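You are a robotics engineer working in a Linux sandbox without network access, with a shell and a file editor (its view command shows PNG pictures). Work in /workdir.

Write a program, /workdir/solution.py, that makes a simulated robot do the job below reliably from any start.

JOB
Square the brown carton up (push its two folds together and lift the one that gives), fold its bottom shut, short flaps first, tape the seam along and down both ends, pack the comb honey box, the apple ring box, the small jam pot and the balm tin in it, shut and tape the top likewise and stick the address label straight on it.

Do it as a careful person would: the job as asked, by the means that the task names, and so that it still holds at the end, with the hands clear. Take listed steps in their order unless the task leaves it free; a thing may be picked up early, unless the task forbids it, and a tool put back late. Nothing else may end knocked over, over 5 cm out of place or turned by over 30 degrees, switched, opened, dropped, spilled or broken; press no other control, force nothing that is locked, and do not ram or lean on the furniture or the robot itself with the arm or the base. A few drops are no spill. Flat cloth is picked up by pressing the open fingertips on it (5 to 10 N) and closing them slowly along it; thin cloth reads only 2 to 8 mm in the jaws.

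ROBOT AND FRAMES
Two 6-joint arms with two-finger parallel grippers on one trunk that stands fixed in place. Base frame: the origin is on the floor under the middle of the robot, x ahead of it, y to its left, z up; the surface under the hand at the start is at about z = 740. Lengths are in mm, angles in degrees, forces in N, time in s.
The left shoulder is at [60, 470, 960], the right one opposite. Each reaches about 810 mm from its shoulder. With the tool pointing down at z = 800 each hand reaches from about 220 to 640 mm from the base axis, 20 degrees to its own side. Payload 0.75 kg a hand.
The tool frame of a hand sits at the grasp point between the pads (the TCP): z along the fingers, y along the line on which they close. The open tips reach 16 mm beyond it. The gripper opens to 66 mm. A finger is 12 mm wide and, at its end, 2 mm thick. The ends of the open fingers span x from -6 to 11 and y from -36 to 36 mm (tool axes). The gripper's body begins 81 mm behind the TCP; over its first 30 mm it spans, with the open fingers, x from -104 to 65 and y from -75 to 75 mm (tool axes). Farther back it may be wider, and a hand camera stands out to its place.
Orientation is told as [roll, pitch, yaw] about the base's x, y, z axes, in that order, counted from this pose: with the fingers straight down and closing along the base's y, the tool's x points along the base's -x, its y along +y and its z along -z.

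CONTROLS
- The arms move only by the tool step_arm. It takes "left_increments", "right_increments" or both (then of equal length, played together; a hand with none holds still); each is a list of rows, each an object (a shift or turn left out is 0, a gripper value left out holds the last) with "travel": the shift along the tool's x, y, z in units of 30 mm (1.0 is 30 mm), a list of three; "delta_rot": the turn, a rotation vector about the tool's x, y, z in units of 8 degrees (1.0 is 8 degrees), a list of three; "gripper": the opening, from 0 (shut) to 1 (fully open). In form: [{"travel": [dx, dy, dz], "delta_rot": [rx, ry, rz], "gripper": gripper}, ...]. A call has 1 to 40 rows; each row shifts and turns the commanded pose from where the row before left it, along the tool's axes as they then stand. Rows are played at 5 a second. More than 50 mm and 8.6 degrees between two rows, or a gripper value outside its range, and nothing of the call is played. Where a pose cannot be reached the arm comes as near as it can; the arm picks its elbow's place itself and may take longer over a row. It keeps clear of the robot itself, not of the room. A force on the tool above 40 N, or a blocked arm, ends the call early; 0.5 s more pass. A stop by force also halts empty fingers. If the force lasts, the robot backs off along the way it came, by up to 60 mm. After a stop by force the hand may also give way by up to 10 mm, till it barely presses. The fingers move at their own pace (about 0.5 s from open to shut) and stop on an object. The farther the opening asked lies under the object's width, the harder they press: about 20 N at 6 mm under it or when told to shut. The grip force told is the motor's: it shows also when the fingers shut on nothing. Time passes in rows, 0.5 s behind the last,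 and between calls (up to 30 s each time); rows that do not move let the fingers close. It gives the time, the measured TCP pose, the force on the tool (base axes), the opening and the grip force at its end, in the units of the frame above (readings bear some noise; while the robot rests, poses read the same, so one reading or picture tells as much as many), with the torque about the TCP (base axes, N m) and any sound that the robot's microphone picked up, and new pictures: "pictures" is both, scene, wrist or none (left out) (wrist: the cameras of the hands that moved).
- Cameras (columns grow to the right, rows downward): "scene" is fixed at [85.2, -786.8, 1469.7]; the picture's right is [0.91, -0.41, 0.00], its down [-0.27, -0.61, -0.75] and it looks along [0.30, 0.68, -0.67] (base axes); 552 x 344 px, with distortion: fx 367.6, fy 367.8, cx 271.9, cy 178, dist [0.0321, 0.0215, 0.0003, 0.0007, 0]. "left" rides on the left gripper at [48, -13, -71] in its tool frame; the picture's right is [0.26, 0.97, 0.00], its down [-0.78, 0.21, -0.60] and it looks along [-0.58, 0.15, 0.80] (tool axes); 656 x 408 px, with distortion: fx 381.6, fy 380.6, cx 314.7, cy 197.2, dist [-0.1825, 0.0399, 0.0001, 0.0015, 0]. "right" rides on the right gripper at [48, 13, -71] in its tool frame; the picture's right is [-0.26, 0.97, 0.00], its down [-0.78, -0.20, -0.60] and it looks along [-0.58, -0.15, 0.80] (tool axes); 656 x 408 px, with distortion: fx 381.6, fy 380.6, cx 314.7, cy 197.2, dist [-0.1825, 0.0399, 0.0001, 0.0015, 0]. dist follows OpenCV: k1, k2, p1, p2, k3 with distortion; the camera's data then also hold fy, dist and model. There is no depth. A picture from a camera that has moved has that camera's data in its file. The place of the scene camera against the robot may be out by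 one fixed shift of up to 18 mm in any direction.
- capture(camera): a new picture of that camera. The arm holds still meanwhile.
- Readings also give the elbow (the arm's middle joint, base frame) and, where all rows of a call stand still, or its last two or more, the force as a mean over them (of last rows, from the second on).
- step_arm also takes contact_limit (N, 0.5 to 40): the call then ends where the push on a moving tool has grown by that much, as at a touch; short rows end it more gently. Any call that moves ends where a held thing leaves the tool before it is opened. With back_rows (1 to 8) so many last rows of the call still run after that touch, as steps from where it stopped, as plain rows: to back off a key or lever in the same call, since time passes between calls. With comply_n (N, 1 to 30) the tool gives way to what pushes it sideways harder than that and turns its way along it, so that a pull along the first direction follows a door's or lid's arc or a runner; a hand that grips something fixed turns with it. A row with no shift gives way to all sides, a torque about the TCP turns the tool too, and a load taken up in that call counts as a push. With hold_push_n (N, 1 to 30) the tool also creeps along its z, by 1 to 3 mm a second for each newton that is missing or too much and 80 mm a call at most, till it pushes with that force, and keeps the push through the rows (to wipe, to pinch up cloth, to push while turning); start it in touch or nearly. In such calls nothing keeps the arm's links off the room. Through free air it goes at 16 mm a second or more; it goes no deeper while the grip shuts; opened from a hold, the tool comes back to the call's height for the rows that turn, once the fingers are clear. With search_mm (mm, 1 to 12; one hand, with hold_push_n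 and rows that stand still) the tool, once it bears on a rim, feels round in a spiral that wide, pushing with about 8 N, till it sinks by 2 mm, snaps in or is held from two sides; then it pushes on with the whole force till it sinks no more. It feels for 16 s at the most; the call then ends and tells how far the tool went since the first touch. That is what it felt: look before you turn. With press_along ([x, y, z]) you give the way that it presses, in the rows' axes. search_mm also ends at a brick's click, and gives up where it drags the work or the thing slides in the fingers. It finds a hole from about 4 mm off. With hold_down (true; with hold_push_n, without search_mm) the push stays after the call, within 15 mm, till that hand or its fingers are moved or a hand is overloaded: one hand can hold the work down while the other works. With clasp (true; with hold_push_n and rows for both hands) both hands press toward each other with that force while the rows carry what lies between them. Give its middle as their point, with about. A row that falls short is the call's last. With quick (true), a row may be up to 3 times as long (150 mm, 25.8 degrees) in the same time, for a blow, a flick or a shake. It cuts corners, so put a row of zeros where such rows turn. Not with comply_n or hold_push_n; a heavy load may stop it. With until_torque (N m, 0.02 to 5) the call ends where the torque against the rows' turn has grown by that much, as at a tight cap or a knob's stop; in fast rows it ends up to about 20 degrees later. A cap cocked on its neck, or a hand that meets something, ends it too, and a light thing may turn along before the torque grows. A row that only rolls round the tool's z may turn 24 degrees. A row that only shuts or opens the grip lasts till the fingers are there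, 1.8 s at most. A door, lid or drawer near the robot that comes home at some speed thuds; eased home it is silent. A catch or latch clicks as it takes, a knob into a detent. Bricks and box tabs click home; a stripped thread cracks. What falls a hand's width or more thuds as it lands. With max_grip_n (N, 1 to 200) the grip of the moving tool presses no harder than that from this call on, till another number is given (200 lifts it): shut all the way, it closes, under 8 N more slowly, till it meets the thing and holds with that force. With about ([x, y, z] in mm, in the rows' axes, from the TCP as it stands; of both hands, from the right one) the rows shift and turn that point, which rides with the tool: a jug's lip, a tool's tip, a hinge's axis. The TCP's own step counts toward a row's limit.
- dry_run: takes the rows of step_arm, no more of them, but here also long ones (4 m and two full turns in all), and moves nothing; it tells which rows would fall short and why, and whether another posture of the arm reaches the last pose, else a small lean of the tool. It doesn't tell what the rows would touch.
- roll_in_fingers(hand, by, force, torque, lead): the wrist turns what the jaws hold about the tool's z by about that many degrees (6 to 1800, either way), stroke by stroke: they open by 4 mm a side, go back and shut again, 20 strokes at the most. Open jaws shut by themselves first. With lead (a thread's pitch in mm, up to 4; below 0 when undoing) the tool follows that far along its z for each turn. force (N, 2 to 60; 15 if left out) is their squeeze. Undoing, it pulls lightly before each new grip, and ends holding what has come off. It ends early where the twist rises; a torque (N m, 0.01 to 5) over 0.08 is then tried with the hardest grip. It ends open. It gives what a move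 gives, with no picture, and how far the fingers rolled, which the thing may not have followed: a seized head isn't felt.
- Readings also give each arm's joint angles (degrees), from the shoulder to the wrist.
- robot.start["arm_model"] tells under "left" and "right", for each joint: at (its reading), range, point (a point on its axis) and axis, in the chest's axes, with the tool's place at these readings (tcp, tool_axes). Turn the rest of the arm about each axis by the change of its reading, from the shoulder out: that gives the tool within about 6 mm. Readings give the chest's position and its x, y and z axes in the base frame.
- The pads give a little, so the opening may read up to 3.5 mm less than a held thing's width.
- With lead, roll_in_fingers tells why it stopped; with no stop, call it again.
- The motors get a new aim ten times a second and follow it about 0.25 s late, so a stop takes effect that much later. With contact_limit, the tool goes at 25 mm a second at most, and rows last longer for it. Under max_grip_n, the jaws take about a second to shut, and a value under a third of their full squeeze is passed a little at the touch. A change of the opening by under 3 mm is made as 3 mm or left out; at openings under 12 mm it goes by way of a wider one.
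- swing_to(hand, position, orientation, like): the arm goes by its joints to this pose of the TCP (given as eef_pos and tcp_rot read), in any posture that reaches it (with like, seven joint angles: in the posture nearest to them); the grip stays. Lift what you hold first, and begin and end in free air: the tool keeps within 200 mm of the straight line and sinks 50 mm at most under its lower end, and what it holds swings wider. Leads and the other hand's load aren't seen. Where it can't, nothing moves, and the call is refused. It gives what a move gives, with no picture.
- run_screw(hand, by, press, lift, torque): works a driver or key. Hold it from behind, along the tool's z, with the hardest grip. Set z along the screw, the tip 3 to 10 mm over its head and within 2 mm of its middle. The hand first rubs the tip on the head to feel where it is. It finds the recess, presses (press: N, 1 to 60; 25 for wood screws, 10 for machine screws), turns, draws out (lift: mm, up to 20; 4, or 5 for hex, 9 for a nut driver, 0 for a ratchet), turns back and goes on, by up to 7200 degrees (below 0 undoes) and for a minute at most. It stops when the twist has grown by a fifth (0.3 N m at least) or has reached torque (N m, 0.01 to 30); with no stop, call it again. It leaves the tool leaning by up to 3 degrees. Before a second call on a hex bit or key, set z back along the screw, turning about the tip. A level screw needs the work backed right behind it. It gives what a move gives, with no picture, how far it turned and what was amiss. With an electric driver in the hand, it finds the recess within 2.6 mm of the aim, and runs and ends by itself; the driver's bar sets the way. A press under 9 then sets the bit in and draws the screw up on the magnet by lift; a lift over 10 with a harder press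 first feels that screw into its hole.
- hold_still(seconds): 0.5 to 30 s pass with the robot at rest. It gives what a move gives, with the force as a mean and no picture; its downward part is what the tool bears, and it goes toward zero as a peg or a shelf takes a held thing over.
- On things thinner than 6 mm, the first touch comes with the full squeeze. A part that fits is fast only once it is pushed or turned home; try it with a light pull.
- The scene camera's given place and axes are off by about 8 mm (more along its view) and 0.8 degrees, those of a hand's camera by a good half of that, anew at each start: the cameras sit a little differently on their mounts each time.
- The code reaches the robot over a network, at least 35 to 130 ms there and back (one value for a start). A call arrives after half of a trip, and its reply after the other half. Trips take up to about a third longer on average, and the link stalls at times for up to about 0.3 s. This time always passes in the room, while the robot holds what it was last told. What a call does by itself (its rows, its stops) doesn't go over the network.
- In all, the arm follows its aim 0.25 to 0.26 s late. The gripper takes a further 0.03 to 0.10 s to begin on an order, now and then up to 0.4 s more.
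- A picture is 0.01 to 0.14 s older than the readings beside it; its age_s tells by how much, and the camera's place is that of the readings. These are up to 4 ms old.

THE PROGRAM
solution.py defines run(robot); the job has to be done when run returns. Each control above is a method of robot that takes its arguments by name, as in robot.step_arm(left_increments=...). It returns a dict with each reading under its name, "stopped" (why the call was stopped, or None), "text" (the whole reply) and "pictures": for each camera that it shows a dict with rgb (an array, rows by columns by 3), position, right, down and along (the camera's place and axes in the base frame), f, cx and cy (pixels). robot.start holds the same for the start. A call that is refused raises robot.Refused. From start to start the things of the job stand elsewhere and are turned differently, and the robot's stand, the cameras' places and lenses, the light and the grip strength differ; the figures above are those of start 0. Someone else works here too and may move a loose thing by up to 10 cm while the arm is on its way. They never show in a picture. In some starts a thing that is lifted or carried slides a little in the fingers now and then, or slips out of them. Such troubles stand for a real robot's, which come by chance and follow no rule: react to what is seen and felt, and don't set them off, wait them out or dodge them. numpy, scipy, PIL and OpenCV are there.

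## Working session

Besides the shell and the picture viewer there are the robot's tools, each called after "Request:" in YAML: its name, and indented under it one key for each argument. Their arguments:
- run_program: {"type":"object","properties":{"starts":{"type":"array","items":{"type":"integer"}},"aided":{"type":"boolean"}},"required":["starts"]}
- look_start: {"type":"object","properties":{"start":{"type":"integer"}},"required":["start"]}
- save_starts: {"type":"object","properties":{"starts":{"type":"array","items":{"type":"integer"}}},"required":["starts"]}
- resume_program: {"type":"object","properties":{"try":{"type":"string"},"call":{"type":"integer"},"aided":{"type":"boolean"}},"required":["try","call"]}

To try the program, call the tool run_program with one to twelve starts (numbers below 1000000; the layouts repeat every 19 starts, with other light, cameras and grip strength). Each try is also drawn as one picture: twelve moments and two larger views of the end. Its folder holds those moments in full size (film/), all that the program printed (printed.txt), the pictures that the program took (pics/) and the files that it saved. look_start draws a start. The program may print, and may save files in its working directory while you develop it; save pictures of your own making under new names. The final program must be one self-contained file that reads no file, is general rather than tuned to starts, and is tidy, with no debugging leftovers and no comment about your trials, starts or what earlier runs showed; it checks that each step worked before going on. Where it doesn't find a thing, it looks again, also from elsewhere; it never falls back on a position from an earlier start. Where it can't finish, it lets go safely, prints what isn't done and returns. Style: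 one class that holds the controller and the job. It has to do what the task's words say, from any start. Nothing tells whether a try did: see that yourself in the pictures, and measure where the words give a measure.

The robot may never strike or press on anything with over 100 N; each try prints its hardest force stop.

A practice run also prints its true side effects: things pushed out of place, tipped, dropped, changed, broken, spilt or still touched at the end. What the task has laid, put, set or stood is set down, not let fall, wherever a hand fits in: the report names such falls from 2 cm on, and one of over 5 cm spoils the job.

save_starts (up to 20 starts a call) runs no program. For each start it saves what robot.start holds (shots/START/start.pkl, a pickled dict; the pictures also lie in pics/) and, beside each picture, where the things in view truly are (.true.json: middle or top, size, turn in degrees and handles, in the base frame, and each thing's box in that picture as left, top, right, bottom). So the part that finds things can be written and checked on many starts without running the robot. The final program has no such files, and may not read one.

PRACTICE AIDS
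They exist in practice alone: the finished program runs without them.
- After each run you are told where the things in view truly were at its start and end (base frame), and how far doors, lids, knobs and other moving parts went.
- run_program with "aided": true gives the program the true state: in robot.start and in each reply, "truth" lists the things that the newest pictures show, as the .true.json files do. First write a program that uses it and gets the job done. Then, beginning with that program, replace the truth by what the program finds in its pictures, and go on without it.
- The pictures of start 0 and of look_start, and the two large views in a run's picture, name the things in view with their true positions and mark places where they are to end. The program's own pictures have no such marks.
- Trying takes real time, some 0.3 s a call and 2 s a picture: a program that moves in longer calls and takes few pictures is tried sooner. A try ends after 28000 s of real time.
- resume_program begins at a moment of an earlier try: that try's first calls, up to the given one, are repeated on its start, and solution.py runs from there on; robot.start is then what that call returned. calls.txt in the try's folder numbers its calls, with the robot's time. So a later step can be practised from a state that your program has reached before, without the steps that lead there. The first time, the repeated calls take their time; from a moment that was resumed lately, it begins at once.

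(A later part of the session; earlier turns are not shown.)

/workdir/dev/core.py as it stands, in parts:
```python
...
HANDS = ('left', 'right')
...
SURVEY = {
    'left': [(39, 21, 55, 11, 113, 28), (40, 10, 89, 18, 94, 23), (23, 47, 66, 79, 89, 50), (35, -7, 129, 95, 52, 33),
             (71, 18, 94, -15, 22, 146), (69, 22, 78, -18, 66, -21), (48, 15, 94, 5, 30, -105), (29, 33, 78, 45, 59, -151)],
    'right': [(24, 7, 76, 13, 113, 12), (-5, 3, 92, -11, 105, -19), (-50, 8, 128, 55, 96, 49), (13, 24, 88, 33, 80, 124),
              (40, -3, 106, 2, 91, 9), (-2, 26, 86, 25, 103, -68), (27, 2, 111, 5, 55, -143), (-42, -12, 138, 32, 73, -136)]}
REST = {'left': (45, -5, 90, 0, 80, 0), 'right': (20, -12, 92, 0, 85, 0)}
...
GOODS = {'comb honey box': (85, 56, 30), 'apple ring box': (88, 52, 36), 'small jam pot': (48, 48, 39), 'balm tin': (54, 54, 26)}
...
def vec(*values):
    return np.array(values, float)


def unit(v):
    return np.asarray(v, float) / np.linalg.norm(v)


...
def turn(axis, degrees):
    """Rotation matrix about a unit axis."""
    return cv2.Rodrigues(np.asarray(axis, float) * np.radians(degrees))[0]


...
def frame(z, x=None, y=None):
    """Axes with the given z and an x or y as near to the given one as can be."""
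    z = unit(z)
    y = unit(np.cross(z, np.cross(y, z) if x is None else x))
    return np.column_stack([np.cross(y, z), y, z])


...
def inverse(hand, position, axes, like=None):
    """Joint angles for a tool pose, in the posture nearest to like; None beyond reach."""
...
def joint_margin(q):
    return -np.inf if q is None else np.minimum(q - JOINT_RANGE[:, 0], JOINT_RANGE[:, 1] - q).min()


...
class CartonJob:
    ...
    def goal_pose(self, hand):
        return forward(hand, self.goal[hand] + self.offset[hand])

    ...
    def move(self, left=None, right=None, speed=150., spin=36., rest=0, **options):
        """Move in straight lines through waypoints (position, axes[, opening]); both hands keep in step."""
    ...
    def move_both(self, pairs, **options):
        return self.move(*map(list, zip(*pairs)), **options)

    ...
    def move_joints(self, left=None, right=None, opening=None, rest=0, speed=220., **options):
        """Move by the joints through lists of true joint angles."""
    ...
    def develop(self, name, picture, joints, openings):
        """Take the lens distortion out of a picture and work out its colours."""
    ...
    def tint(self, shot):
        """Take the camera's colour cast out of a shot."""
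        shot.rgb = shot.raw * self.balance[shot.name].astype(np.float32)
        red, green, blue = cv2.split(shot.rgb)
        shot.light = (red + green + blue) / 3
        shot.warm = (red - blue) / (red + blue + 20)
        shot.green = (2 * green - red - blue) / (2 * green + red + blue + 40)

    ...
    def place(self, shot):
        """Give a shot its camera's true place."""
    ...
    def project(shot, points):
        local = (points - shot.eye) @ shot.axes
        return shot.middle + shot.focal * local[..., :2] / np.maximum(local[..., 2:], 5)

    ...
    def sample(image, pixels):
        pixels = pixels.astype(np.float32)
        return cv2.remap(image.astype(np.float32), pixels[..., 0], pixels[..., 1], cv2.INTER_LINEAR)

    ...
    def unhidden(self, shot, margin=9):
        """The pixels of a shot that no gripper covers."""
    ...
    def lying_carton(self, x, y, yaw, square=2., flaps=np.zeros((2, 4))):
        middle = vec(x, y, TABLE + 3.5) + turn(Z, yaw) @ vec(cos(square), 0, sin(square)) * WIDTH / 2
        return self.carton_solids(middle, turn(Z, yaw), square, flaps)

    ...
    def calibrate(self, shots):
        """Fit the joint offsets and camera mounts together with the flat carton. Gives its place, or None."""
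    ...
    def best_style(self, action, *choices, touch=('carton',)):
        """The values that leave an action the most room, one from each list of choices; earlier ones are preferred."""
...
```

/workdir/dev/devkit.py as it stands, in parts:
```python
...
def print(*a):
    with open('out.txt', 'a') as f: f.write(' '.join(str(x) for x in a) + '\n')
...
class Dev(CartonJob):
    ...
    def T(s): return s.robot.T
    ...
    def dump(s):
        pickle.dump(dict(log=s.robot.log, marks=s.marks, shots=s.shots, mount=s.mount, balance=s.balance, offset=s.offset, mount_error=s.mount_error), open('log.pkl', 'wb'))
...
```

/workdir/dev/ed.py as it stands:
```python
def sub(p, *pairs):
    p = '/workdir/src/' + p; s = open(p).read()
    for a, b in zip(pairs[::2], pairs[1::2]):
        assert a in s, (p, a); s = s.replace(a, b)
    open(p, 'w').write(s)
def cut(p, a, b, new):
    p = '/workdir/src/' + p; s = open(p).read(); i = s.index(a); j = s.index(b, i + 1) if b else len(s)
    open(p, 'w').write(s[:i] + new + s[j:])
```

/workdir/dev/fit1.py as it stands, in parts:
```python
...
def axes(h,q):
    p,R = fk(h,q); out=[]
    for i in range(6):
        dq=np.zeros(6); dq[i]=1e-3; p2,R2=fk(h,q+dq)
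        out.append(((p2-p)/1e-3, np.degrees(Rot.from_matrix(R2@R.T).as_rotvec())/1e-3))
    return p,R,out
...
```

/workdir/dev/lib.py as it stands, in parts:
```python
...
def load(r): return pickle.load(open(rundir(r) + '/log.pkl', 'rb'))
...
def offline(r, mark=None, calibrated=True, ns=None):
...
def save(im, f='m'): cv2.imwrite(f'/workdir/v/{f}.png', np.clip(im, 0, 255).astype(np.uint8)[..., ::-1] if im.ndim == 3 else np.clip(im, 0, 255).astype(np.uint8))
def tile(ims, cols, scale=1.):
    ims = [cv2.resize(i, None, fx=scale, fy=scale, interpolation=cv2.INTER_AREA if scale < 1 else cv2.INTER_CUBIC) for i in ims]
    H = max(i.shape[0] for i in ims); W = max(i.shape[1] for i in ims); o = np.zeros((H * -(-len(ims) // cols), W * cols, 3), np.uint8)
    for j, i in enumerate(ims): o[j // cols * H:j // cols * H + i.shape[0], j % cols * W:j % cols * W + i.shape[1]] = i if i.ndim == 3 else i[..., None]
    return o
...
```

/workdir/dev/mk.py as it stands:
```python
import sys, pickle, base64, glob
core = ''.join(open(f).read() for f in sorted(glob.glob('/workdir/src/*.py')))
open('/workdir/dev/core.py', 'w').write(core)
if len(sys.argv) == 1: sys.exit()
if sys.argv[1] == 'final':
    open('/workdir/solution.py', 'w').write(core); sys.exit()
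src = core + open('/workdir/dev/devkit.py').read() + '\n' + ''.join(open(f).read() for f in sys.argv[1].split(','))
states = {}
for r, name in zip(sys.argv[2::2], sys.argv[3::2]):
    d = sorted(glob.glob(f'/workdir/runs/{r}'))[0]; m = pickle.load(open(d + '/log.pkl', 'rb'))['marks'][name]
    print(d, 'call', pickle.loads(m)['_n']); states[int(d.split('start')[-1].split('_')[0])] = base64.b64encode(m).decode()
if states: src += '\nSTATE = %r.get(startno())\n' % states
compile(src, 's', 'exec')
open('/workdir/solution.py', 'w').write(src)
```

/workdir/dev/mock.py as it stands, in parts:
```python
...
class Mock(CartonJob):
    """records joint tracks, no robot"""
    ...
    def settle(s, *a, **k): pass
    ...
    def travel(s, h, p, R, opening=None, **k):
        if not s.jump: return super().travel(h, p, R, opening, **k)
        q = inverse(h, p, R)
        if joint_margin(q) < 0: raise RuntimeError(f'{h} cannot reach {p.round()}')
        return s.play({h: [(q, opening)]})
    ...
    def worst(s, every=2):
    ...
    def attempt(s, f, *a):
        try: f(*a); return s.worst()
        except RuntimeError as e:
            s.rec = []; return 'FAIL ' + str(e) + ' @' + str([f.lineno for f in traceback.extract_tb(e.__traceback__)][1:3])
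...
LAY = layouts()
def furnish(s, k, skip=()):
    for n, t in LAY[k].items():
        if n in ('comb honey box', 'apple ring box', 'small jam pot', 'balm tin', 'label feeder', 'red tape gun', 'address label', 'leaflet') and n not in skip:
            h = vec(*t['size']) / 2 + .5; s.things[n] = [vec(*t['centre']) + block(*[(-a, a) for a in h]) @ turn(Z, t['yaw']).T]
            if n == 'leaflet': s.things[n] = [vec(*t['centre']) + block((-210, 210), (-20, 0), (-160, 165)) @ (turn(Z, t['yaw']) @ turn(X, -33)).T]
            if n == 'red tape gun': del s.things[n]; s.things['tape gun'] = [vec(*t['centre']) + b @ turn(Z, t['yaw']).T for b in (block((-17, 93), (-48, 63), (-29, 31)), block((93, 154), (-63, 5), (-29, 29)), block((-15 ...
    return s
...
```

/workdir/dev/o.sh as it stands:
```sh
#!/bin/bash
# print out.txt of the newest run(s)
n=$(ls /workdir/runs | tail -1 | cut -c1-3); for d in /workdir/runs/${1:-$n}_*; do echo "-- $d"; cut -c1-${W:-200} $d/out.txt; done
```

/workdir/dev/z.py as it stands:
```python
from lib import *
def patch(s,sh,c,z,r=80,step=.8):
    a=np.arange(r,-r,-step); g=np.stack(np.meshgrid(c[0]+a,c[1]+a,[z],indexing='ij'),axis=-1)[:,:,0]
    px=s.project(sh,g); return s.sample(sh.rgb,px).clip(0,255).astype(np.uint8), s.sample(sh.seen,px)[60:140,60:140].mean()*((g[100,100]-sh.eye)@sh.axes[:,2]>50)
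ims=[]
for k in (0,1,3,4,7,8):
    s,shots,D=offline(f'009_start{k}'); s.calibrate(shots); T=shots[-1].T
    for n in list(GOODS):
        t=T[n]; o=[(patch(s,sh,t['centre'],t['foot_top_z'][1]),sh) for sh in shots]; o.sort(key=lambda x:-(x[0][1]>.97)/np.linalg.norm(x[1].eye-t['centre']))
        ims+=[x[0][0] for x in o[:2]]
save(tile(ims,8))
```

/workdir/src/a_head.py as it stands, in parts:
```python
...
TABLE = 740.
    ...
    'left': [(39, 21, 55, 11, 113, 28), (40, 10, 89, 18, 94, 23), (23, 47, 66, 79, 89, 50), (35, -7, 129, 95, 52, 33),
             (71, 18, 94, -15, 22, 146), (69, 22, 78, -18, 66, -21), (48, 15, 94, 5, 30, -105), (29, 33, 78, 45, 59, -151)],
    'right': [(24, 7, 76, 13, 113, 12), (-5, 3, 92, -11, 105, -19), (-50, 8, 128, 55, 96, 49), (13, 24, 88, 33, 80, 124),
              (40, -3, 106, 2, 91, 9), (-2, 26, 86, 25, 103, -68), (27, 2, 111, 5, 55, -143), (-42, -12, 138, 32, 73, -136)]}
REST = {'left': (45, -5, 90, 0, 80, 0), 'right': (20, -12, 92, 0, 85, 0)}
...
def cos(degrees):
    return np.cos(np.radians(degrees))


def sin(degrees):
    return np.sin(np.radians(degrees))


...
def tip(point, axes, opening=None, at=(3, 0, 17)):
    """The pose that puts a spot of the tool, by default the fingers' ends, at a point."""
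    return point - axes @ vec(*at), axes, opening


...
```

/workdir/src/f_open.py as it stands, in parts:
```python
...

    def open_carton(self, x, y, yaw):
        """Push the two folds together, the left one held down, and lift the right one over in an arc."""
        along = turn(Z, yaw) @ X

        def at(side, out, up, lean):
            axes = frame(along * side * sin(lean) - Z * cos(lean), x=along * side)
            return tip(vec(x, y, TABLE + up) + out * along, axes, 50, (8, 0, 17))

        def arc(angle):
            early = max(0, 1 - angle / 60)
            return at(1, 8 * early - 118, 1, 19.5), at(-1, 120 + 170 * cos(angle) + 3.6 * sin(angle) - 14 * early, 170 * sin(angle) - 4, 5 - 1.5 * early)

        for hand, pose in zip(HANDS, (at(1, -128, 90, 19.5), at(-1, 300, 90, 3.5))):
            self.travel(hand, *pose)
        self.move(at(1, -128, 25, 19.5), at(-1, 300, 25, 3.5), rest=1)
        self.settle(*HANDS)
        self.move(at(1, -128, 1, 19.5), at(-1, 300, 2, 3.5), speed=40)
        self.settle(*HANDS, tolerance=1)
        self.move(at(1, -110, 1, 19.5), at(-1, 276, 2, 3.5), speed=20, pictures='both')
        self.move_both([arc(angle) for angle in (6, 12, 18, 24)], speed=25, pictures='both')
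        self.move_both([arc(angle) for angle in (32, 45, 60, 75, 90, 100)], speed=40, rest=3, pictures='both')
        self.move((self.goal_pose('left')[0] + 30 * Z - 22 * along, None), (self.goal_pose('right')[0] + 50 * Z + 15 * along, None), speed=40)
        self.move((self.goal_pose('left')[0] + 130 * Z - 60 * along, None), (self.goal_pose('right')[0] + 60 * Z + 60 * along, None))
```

View /workdir/v/m.png

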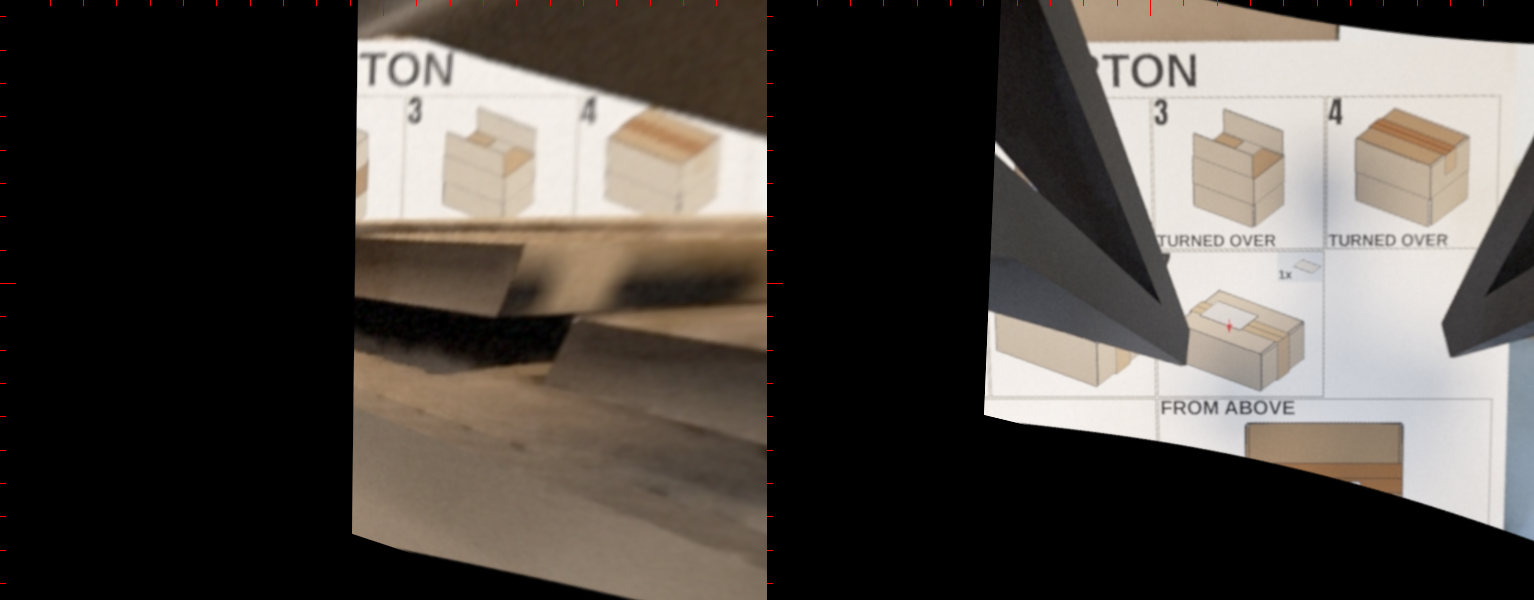

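```bash
cd /workdir/dev; rm -f ../v/m.png; sed -i 's/-(x\[0\]\[1\]>.97)/-1.*(x[0][1]>.97)/' z.py; python3 z.py
```

```text
(no output)
```

View /workdir/v/m.png

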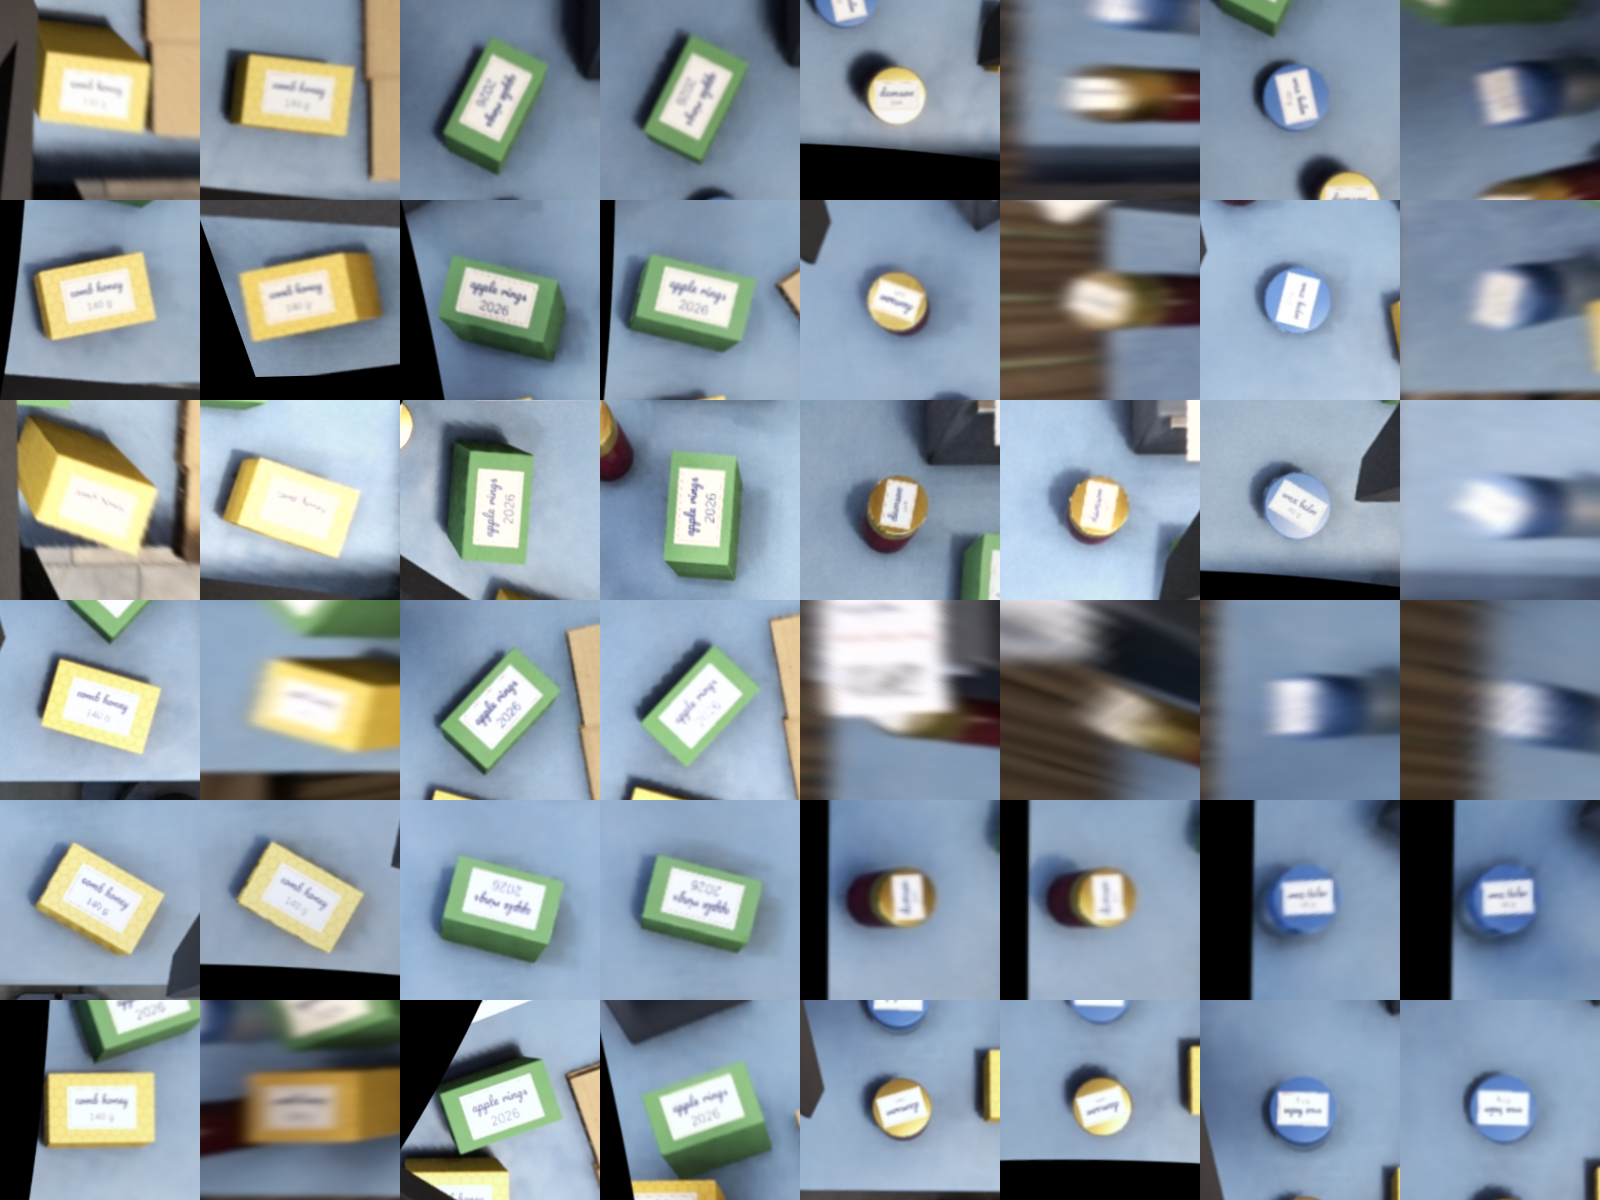

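```bash
cd /workdir/dev; rm -f ../v/m.png; cat > t40.py <<'EOF'
from mock import *
s,shots,D=offline('037_start18',ns=range(0,11),calibrated=False)
m=Mock(); m.mount=s.mount
def find(h,eye,target,prev):
    best=None; d=unit(vec(*target)-eye)
    for a in range(0,360,10):
        R=frame(d,y=vec(1,.01,.3))@turn(Z,a)@turn(X,-4)@s.mount[h][1].T; q=inverse(h,eye-R@s.mount[h][0],R)
        if joint_margin(q)>10 and q[4]>20 and q[2]>30:
            c=np.abs(q-prev)[3:].sum()
            if best is None or c<best[0]: best=c,q.round(),eye-R@s.mount[h][0]
    return best
ex={}
for h,L in (('left',[((330,60,1170),(310,30,770)),((480,170,1170),(540,130,770)),((480,300,1170),(520,320,770)),((320,280,1170),(290,290,770))]),('right',[((480,-280,1170),(680,-280,770)),((450,-450,1170),(470,-450,770)),((430,-650,1170),(450,-680,770)),((300,-600,1170),(270,-620,770))])):
    prev=vec(*REST[h]); ex[h]=[]
    for e,t in L: c,prev,p=find(h,vec(*e),t,prev); print(h,tuple(int(x) for x in prev),p.round()); ex[h].append(prev)
xs,ys=np.arange(800,100,-4.),np.arange(550,-950,-4.); g=np.stack(np.meshgrid(xs,ys,[770],indexing='ij'),axis=-1)[:,:,0]; cnt=0
for Q in [dict(zip(HANDS,x)) for x in list(zip(SURVEY['left'],SURVEY['right']))+list(zip(ex['left'],ex['right']))]:
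    for h in HANDS:
        a=[x for x in D['shots'] if x['args'][0]==h][0]['args']; sh=s.develop(h,a[1],{k:vec(*v) for k,v in Q.items()},a[3])
        cnt=cnt+s.sample(sh.seen,s.project(sh,g))*((g-sh.eye)@sh.axes[:,2]>50)*((sh.eye[2]-770)/np.linalg.norm(g-sh.eye,axis=2)>.75)
im=cv2.applyColorMap((cnt.clip(0,5)*50).astype(np.uint8),cv2.COLORMAP_JET)[...,::-1].copy()
for L in LAY.values():
    for n in list(GOODS)+['address label','red tape gun']:
        if n in L: c=L[n]['centre']; cv2.circle(im,(int((550-c[1])/4),int((800-c[0])/4)),2,(0,0,0),-1)
save(tile([im],1,2))
print({n:{tuple(L[n]['size']) for L in LAY.values() if n in L} for n in list(GOODS)+['address label','red tape gun','label feeder','leaflet']})
EOF
python3 t40.py
```

```text
left (43, 19, 68, 37, 85, 87) [ 328.   57. 1084.]
left (23, 22, 63, 34, 79, 83) [ 493.  165. 1085.]
left (9, 11, 77, 29, 82, 82) [ 489.  308. 1084.]
left (16, -12, 104, 32, 88, 82) [ 314.  286. 1084.]
right (16, 31, 39, 16, 107, 32) [ 522. -282. 1095.]
right (-10, 18, 66, 27, 113, 41) [ 456. -453. 1084.]
right (-38, 22, 60, 26, 112, 44) [ 434. -660. 1085.]
right (-46, -6, 97, 22, 108, 44) [ 293. -608. 1085.]
{'comb honey box': {(85.0, 56.0, 30.0)}, 'apple ring box': {(88.0, 52.0, 36.0)}, 'small jam pot': {(48.0, 48.0, 39.0)}, 'balm tin': {(54.0, 54.0, 26.0)}, 'address label': {(76.0, 114.0, 0.0)}, 'red tape gun': {(307.0, 125.0, 58.0)}, 'label feeder': {(120.0, 118.0, 75.0)}, 'leaflet': {(420.0, 193.0, 265.0)}}
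```

View /workdir/v/m.png

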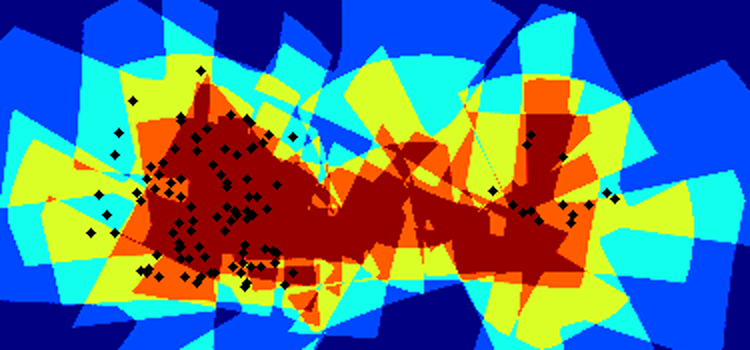

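```bash
cd /workdir/dev; W=190 ./o.sh 037 | sed -n '38,62p'; grep -l "open" ../runs/0[23]*/out.txt | head -20
```

```text
#7 21s L[265 -67 979] e[0 -2 1] F[-2 9 0] g66 R[277 -279 1002] e[1 1 1] F[7 5 1] g66 C[358 -280 747] y-90 t0 W2 b[l0 r-0 f0 b0]
#8 26s L[298 11 978] e[1 -1 -1] F[-4 9 -2] g66 R[418 -401 944] e[0 -1 0] F[-11 1 -1] g66 C[358 -280 747] y-90 t0 W2 b[l0 r-0 f0 b0]
#9 31s L[423 55 987] e[1 0 1] F[5 -6 -2] g66 R[399 -281 947] e[0 0 1] F[9 4 1] g66 C[358 -280 747] y-90 t0 W2 b[l0 r-0 f0 b0]
#10 35s L[479 99 921] e[0 -1 -1] F[-10 4 0] g66 R[271 -522 925] e[2 0 1] F[6 -4 -2] g66 C[358 -280 747] y-90 t0 W2 b[l0 r-0 f0 b0]
flat [ 353.6 -197.4  -90.3] (1511, 1902)
== mark seen at call 10
#22 63s L[360 -64 756] e[0 0 1] F[2 -1 0] g50 R[352 -495 758] e[0 0 0] F[-4 -1 -1] g50 C[354 -281 746] y-91 t0 W2 b[l0 r-0 f0 b0] STOP stopped in row 8 (left hand): the force on the tool pas
#23 68s L[362 -64 756] e[8 7 1] F[7 -1 -3] g50 R[354 -481 823] e[2 -6 1] F[-1 -8 -6] g50 C[355 -274 778] y-91 t0 W24 b[l0 r-0 f0 b0]
#24 75s L[361 -62 755] e[6 4 1] F[5 -2 -5] g50 R[355 -306 920] e[2 -5 0] F[-8 -9 0] g50 C[363 -232 834] y-89 t11 W131 b[l0 r-0 f0 b0]
#27 80s L[354 17 913] e[-1 1 -2] F[8 -10 -2] g50 R[353 -378 1030] e[1 -2 1] F[0 1 -5] g50 C[382 -298 821] y-85 t0 W65 b[l-0 r0 f0 b0]
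   carton [ 382. -298.  821.] yaw -85.0 sq 65.3 flaps(f r b l) [[0, 0, 0, 0], [0, 0, 0, 0]]
== mark open at call 27
== mark stood at call 34
#40 121s L[270 -4 959] e[1 -1 0] F[5 -8 -4] g0 R[454 -144 1064] e[-1 -2 -2] F[-14 -12 -9] g41 C[390 -210 876] y-69 t0 W91 b[l1 r0 f0 b1]
   carton [ 390. -210.  876.] yaw -68.6 sq 91.1 flaps(f r b l) [[0, 0, 1, 1], [1, 0, 0, 0]]
== mark square at call 40
#46 138s L[360 -170 1060] e[1 0 0] F[1 -2 -4] g40 R[408 -258 1059] e[1 -3 0] F[2 1 -6] g41 C[391 -212 876] y-69 t0 W89 b[l46 r47 f0 b1]
   carton [ 391. -212.  876.] yaw -68.6 sq 88.9 flaps(f r b l) [[0, 47, 1, 46], [0, 0, 0, 0]]
== mark creased at call 46
#65 186s L[370 -148 943] e[3 -5 30] F[-4 4 15] g28 R[430 -278 1017] e[1 -2 -2] F[-1 -1 -5] g0 C[406 -211 876] y-75 t0 W91 b[l90 r90 f90 b88]
   carton [ 406. -211.  876.] yaw -74.8 sq 90.9 flaps(f r b l) [[90, 90, 88, 90], [-5, 0, 0, 0]]
== mark shut at call 65
../runs/023_start24/out.txt
../runs/037_start14/out.txt
../runs/037_start18/out.txt
```

```bash
cd /workdir/dev; cat > x.py <<'EOF'
from ed import *
sub('a_head.py', "(29, 33, 78, 45, 59, -151)],", "(29, 33, 78, 45, 59, -151),\n             (43, 19, 68, 37, 85, 87), (23, 22, 63, 34, 79, 83), (9, 11, 77, 29, 82, 82), (16, -12, 104, 32, 88, 82)],",
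"(-42, -12, 138, 32, 73, -136)]}", "(-42, -12, 138, 32, 73, -136),\n              (-46, -6, 97, 22, 108, 44), (-38, 22, 60, 26, 112, 44), (-10, 18, 66, 27, 113, 41), (16, 31, 39, 16, 107, 32)]}")
cut('f_open.py', '    def open_carton', None, '''    def open_carton(self, left_shift, right_shift):
        """Push the two folds together, the left one held down, and lift the right one over in an arc."""
        x, y, yaw = self.flat
        along, across = turn(Z, yaw).T[:2]

        def at(side, out, up, lean):
            axes, shift = frame(along * side * sin(lean) - Z * cos(lean), x=along * side), left_shift if side > 0 else right_shift
            opening = 40 if abs(shift) > 70 else max(16, min(50, 88 - 2 * abs(shift)))
            return tip(vec(x, y, TABLE + up) + out * along + shift * across, axes, opening, (8, 0, 17))

        def arc(angle):
            early = max(0, 1 - angle / 60)
            return at(1, 6 * early - 118, 1, 19.5), at(-1, 120 + 170 * cos(angle) + 3.6 * sin(angle) - 13 * early, 170 * sin(angle) - 4, 5 - 1.5 * early)

        for hand, pose in zip(HANDS, (at(1, -128, 90, 19.5), at(-1, 300, 90, 3.5))):
            self.travel(hand, *pose)
        self.move(at(1, -128, 25, 19.5), at(-1, 300, 25, 3.5), rest=1)
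        self.settle(*HANDS)
        self.move(at(1, -128, 1, 19.5), at(-1, 300, 2, 3.5), speed=40)
        self.settle(*HANDS, tolerance=1)
        self.move(at(1, -113, 1, 19.5), at(-1, 278, 2, 3.5), speed=20)
        self.move_both([arc(angle) for angle in (6, 12, 18, 24)], speed=25)
        self.move_both([arc(angle) for angle in (32, 45, 60, 75, 90, 100)], speed=40, rest=3)
        self.move((self.goal_pose('left')[0] + 30 * Z - 22 * along, None), (self.goal_pose('right')[0] + 50 * Z + 15 * along, None), speed=40)
        self.move((self.goal_pose('left')[0] + 130 * Z - 40 * along, None), (self.goal_pose('right')[0] + 60 * Z + 60 * along, None))
''')
EOF
python3 x.py; python3 mk.py; cat > t41.py <<'EOF'
from mock import *
m=Mock()
m.move_joints(SURVEY['left'][7],SURVEY['right'][7]); m.rec=[]
for l,r in list(zip(SURVEY['left'],SURVEY['right']))[8:]: m.move_joints(l,r,opening=66); print(m.worst(1))
for k in range(19):
    s=furnish(Mock(),k); s.in_hand=None; t=LAY[k]['brown carton']; s.flat=vec(*t['centre'][:2],t['yaw']); s.things['carton']=s.lying_carton(*s.flat)
    o=f'{k} {s.flat} '
    for ls in ((0,20,-20,35,-35),(0,20,-20,35,-35,90,-90)):
        r,st=s.best_style(s.open_carton,ls,(0,20,-20,35,-35)); o+=f'| {r:.0f} {st} {s.attempt(s.open_carton,*st) if r<4 else ""}'
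    print(o)
EOF
python3 t41.py
```

```text
rlim=11@4
rlim=10@4
rlim=11@4
0 [ 358. -195.  -90.] | 6 [20, 0] | 6 [20, 0] 
1 [ 384. -203.  -56.] | 8 [-20, 20] | 8 [-20, 20] 
2 [ 347. -190. -105.] | 10 [-35, 35] | 12 [-90, 35] 
3 [ 294. -265.  -94.] | 3 [-35, 20] llim=3@807 lstand=13@807 rq5=14@806| 3 [-35, 20] llim=3@807 lstand=13@807 rq5=14@806
4 [353. -30. -80.] | 8 [0, 0] | 8 [0, 0] 
5 [ 358. -145.  -90.] | 17 [0, 0] | 17 [0, 0] 
6 [ 360. -194.  -96.] | 11 [-35, 0] | 11 [-35, 0] 
7 [ 470. -139.  -98.] | 4 [-35, 0] | 14 [-90, 0] 
8 [ 375. -170.  -70.] | 5 [35, -35] | 5 [35, -35] 
9 [ 358. -145.  -90.] | 13 [0, 0] | 13 [0, 0] 
10 [ 446. -108.  -95.] | -1 [-35, -35] rtape gun=-1@804 laddress l=5@804 lapple rin=11@804 llim=15@807| -1 [-35, -35] rtape gun=-1@804 laddress l=5@804 lapple rin=11@804 llim=15@807
11 [ 331. -119.  -93.] | 11 [0, -20] | 11 [0, -20] 
12 [ 303. -156.  -94.] | 7 [0, -20] | 7 [0, -20] 
13 [358. -45. -90.] | 19 [0, 0] | 19 [0, 0] 
14 [ 321. -221.  -62.] | 2 [20, 35] llim=2@801 lstand=7@804 lcomb hone=11@804| 2 [20, 35] llim=2@801 lstand=7@804 lcomb hone=11@804
15 [ 408. -195.  -90.] | -3 [-35, 0] lapple rin=-3@804 llim=7@807| 8 [-90, 0] 
16 [ 313. -171.  -65.] | -7 [0, 0] lstand=-7@804 llim=-2@801| -7 [0, 0] lstand=-7@804 llim=-2@801
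17 [ 316. -241.  -61.] | 3 [35, 0] llim=3@801 lstand=11@804| 3 [35, 0] llim=3@801 lstand=11@804
18 [ 358. -195.  -90.] | 8 [-20, 0] | 8 [-20, 0] 
```

```bash
cd /workdir/dev; cat > sv.py <<'EOF'
"""cached calibrated surveys"""
from lib import *
import os
def survey(r):
    f=f'/tmp/sv_{r}.pkl'; s,shots,D=offline(r,calibrated=False,ns=None); shots=[x for x in shots if x.n<=(pickle.loads(D['marks']['seen'])['_n'] if 'seen' in D.get('marks',{}) else 99)]
    if os.path.exists(f):
        s.offset,s.mount_error,s.balance,c=pickle.load(open(f,'rb'))
        for sh in shots: s.tint(s.place(sh)); sh.seen=s.unhidden(sh)
    else:
        s.balance={h:np.ones(3) for h in HANDS+('scene',)}; c=s.calibrate(shots); pickle.dump((s.offset,s.mount_error,s.balance,c),open(f,'wb'))
    T=shots[-1].T; t=T['brown carton']; gy=c[2]-t['yaw']; g=vec(*c[:2],0)-turn(Z,gy)@vec(*t['centre'][:2],0)
    true={n:np.r_[(turn(Z,gy)@vec(*t['centre'])+g)[:2],t['yaw']+gy] for n,t in T.items() if 'centre' in t and 'yaw' in t}
    s.things={}; s.goods={}; s.flat=c; s.rehearsal=None
    return s,shots,true
OLD=[f'009_start{k}' for k in range(10)]+[f'011_start{k}' for k in (24,43,62,81,100,5)]+['037_start14','037_start18']
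EOF
cat > z.py <<'EOF'
from sv import *
from multiprocessing import Pool
def f(r):
    s,shots,true=survey(r); o={}
    R={'comb honey box':([(0,13),(0,-13),(23,0),(-23,0)],[(34,0),(-34,0),(0,22),(0,-22)]),'apple ring box':([(0,14),(0,-14),(26,0),(-26,0)],[(37,0),(-37,0),(0,21),(0,-21)]),'small jam pot':([(0,8),(0,-8),(15,0),(-15,0)],[(0,18),(0,-18)]),'balm tin':([(0,10),(0,-10),(17,0),(-17,0)],[(0,20),(0,-20)])}
    R={n:{'st':(a,GOODS[n][2]),'rim':(b,GOODS[n][2])} for n,(a,b) in R.items()}
    R['red tape gun']={'hub':([(38+a,7.5+b) for a,b in ((25,0),(-25,0),(0,25),(0,-25))],58),'roll':([(38+a,7.5+b) for a,b in ((47,0),(-47,0),(0,47),(0,-47))],54),'handle':([(-60,-17),(-90,-17),(-130,-17)],48)}
    R['brown carton']={'card':([(0,60),(100,-60),(200,20),(-50,-90)],12),'table':([(0,170),(100,170),(200,170),(330,0)],0)}
    R['address label']={'label':([(34,0),(-34,0),(0,53),(33,40)],75),'feeder':([(50,10),(-50,10),(0,72),(50,50)],75)}
    for n in R:
        if n not in true: continue
        for part,(pts,z) in R[n].items():
            P=vec(*true[n][:2],TABLE+z)+np.array([(*p,0) for p in pts])@turn(Z,true[n][2]).T
            for sh in shots:
                px=s.project(sh,P)[None]; d=P[0]-sh.eye
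                if s.sample(sh.seen,px).min()>.99 and -d[2]/np.linalg.norm(d)>.7 and d@sh.axes[:,2]>50 and sh.name!='scene':
                    o.setdefault(n[:9]+' '+part,[]).append([np.median(s.sample(i,px)) for i in (sh.warm*100,sh.green*100,sh.light,sh.rgb.min(2))])
    return o
A={}
for o in Pool(2).map(f,OLD):
    for k,v in o.items(): A.setdefault(k,[]).extend(v)
for k,v in A.items(): print(k,len(v),*[n+str(np.percentile(c,[2,15,50,85,98]).round().astype(int).tolist()) for n,c in zip(('warm','green','light','pale'),np.array(v).T)])
EOF
OMP_NUM_THREADS=1 python3 z.py
```

```text
comb hone st 39 warm[-5, -2, 1, 3, 5] green[-1, 0, 0, 1, 1] light[196, 225, 239, 250, 257] pale[188, 217, 232, 242, 249]
comb hone rim 25 warm[15, 19, 28, 38, 45] green[5, 7, 8, 10, 10] light[130, 173, 197, 212, 231] pale[64, 94, 130, 159, 187]
apple rin st 56 warm[-4, -2, 1, 3, 5] green[-1, 0, 0, 1, 1] light[187, 226, 244, 252, 256] pale[185, 219, 238, 245, 252]
apple rin rim 53 warm[0, 2, 5, 6, 7] green[13, 15, 16, 17, 19] light[77, 122, 141, 161, 183] pale[66, 101, 116, 137, 157]
small jam st 26 warm[-4, -3, 1, 2, 5] green[-1, 0, 0, 1, 1] light[212, 231, 238, 252, 256] pale[205, 224, 232, 243, 248]
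small jam rim 29 warm[15, 20, 30, 38, 45] green[4, 6, 7, 8, 9] light[112, 143, 165, 205, 214] pale[56, 81, 108, 151, 172]
balm tin st 30 warm[-5, -4, 0, 2, 3] green[-1, 0, 0, 1, 1] light[213, 224, 236, 251, 254] pale[207, 221, 230, 241, 252]
balm tin rim 29 warm[-37, -35, -32, -24, -12] green[-5, -5, -4, -3, -2] light[119, 124, 143, 163, 183] pale[76, 82, 96, 125, 159]
red tape  hub 23 warm[48, 51, 55, 57, 58] green[-34, -34, -32, -28, -26] light[76, 86, 93, 112, 135] pale[35, 39, 46, 61, 76]
red tape  roll 15 warm[43, 48, 53, 56, 59] green[-2, -1, 0, 3, 4] light[90, 102, 115, 140, 167] pale[33, 40, 52, 65, 85]
brown car card 36 warm[13, 17, 22, 24, 27] green[1, 2, 2, 3, 3] light[145, 155, 172, 187, 206] pale[107, 114, 130, 153, 167]
address l label 26 warm[-5, -4, -1, 1, 2] green[-1, 0, 0, 1, 1] light[215, 235, 243, 252, 256] pale[210, 230, 240, 244, 250]
red tape  handle 22 warm[32, 48, 51, 54, 56] green[-33, -32, -30, -25, -15] light[65, 89, 101, 123, 150] pale[31, 44, 52, 70, 109]
brown car table 25 warm[-17, -15, -14, -13, -12] green[-2, -1, -1, -1, 0] light[106, 125, 146, 163, 181] pale[89, 105, 125, 142, 156]
address l feeder 17 warm[-9, -6, -4, -3, -2] green[-2, -2, -2, -1, -1] light[71, 83, 90, 109, 111] pale[69, 80, 87, 103, 108]
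```

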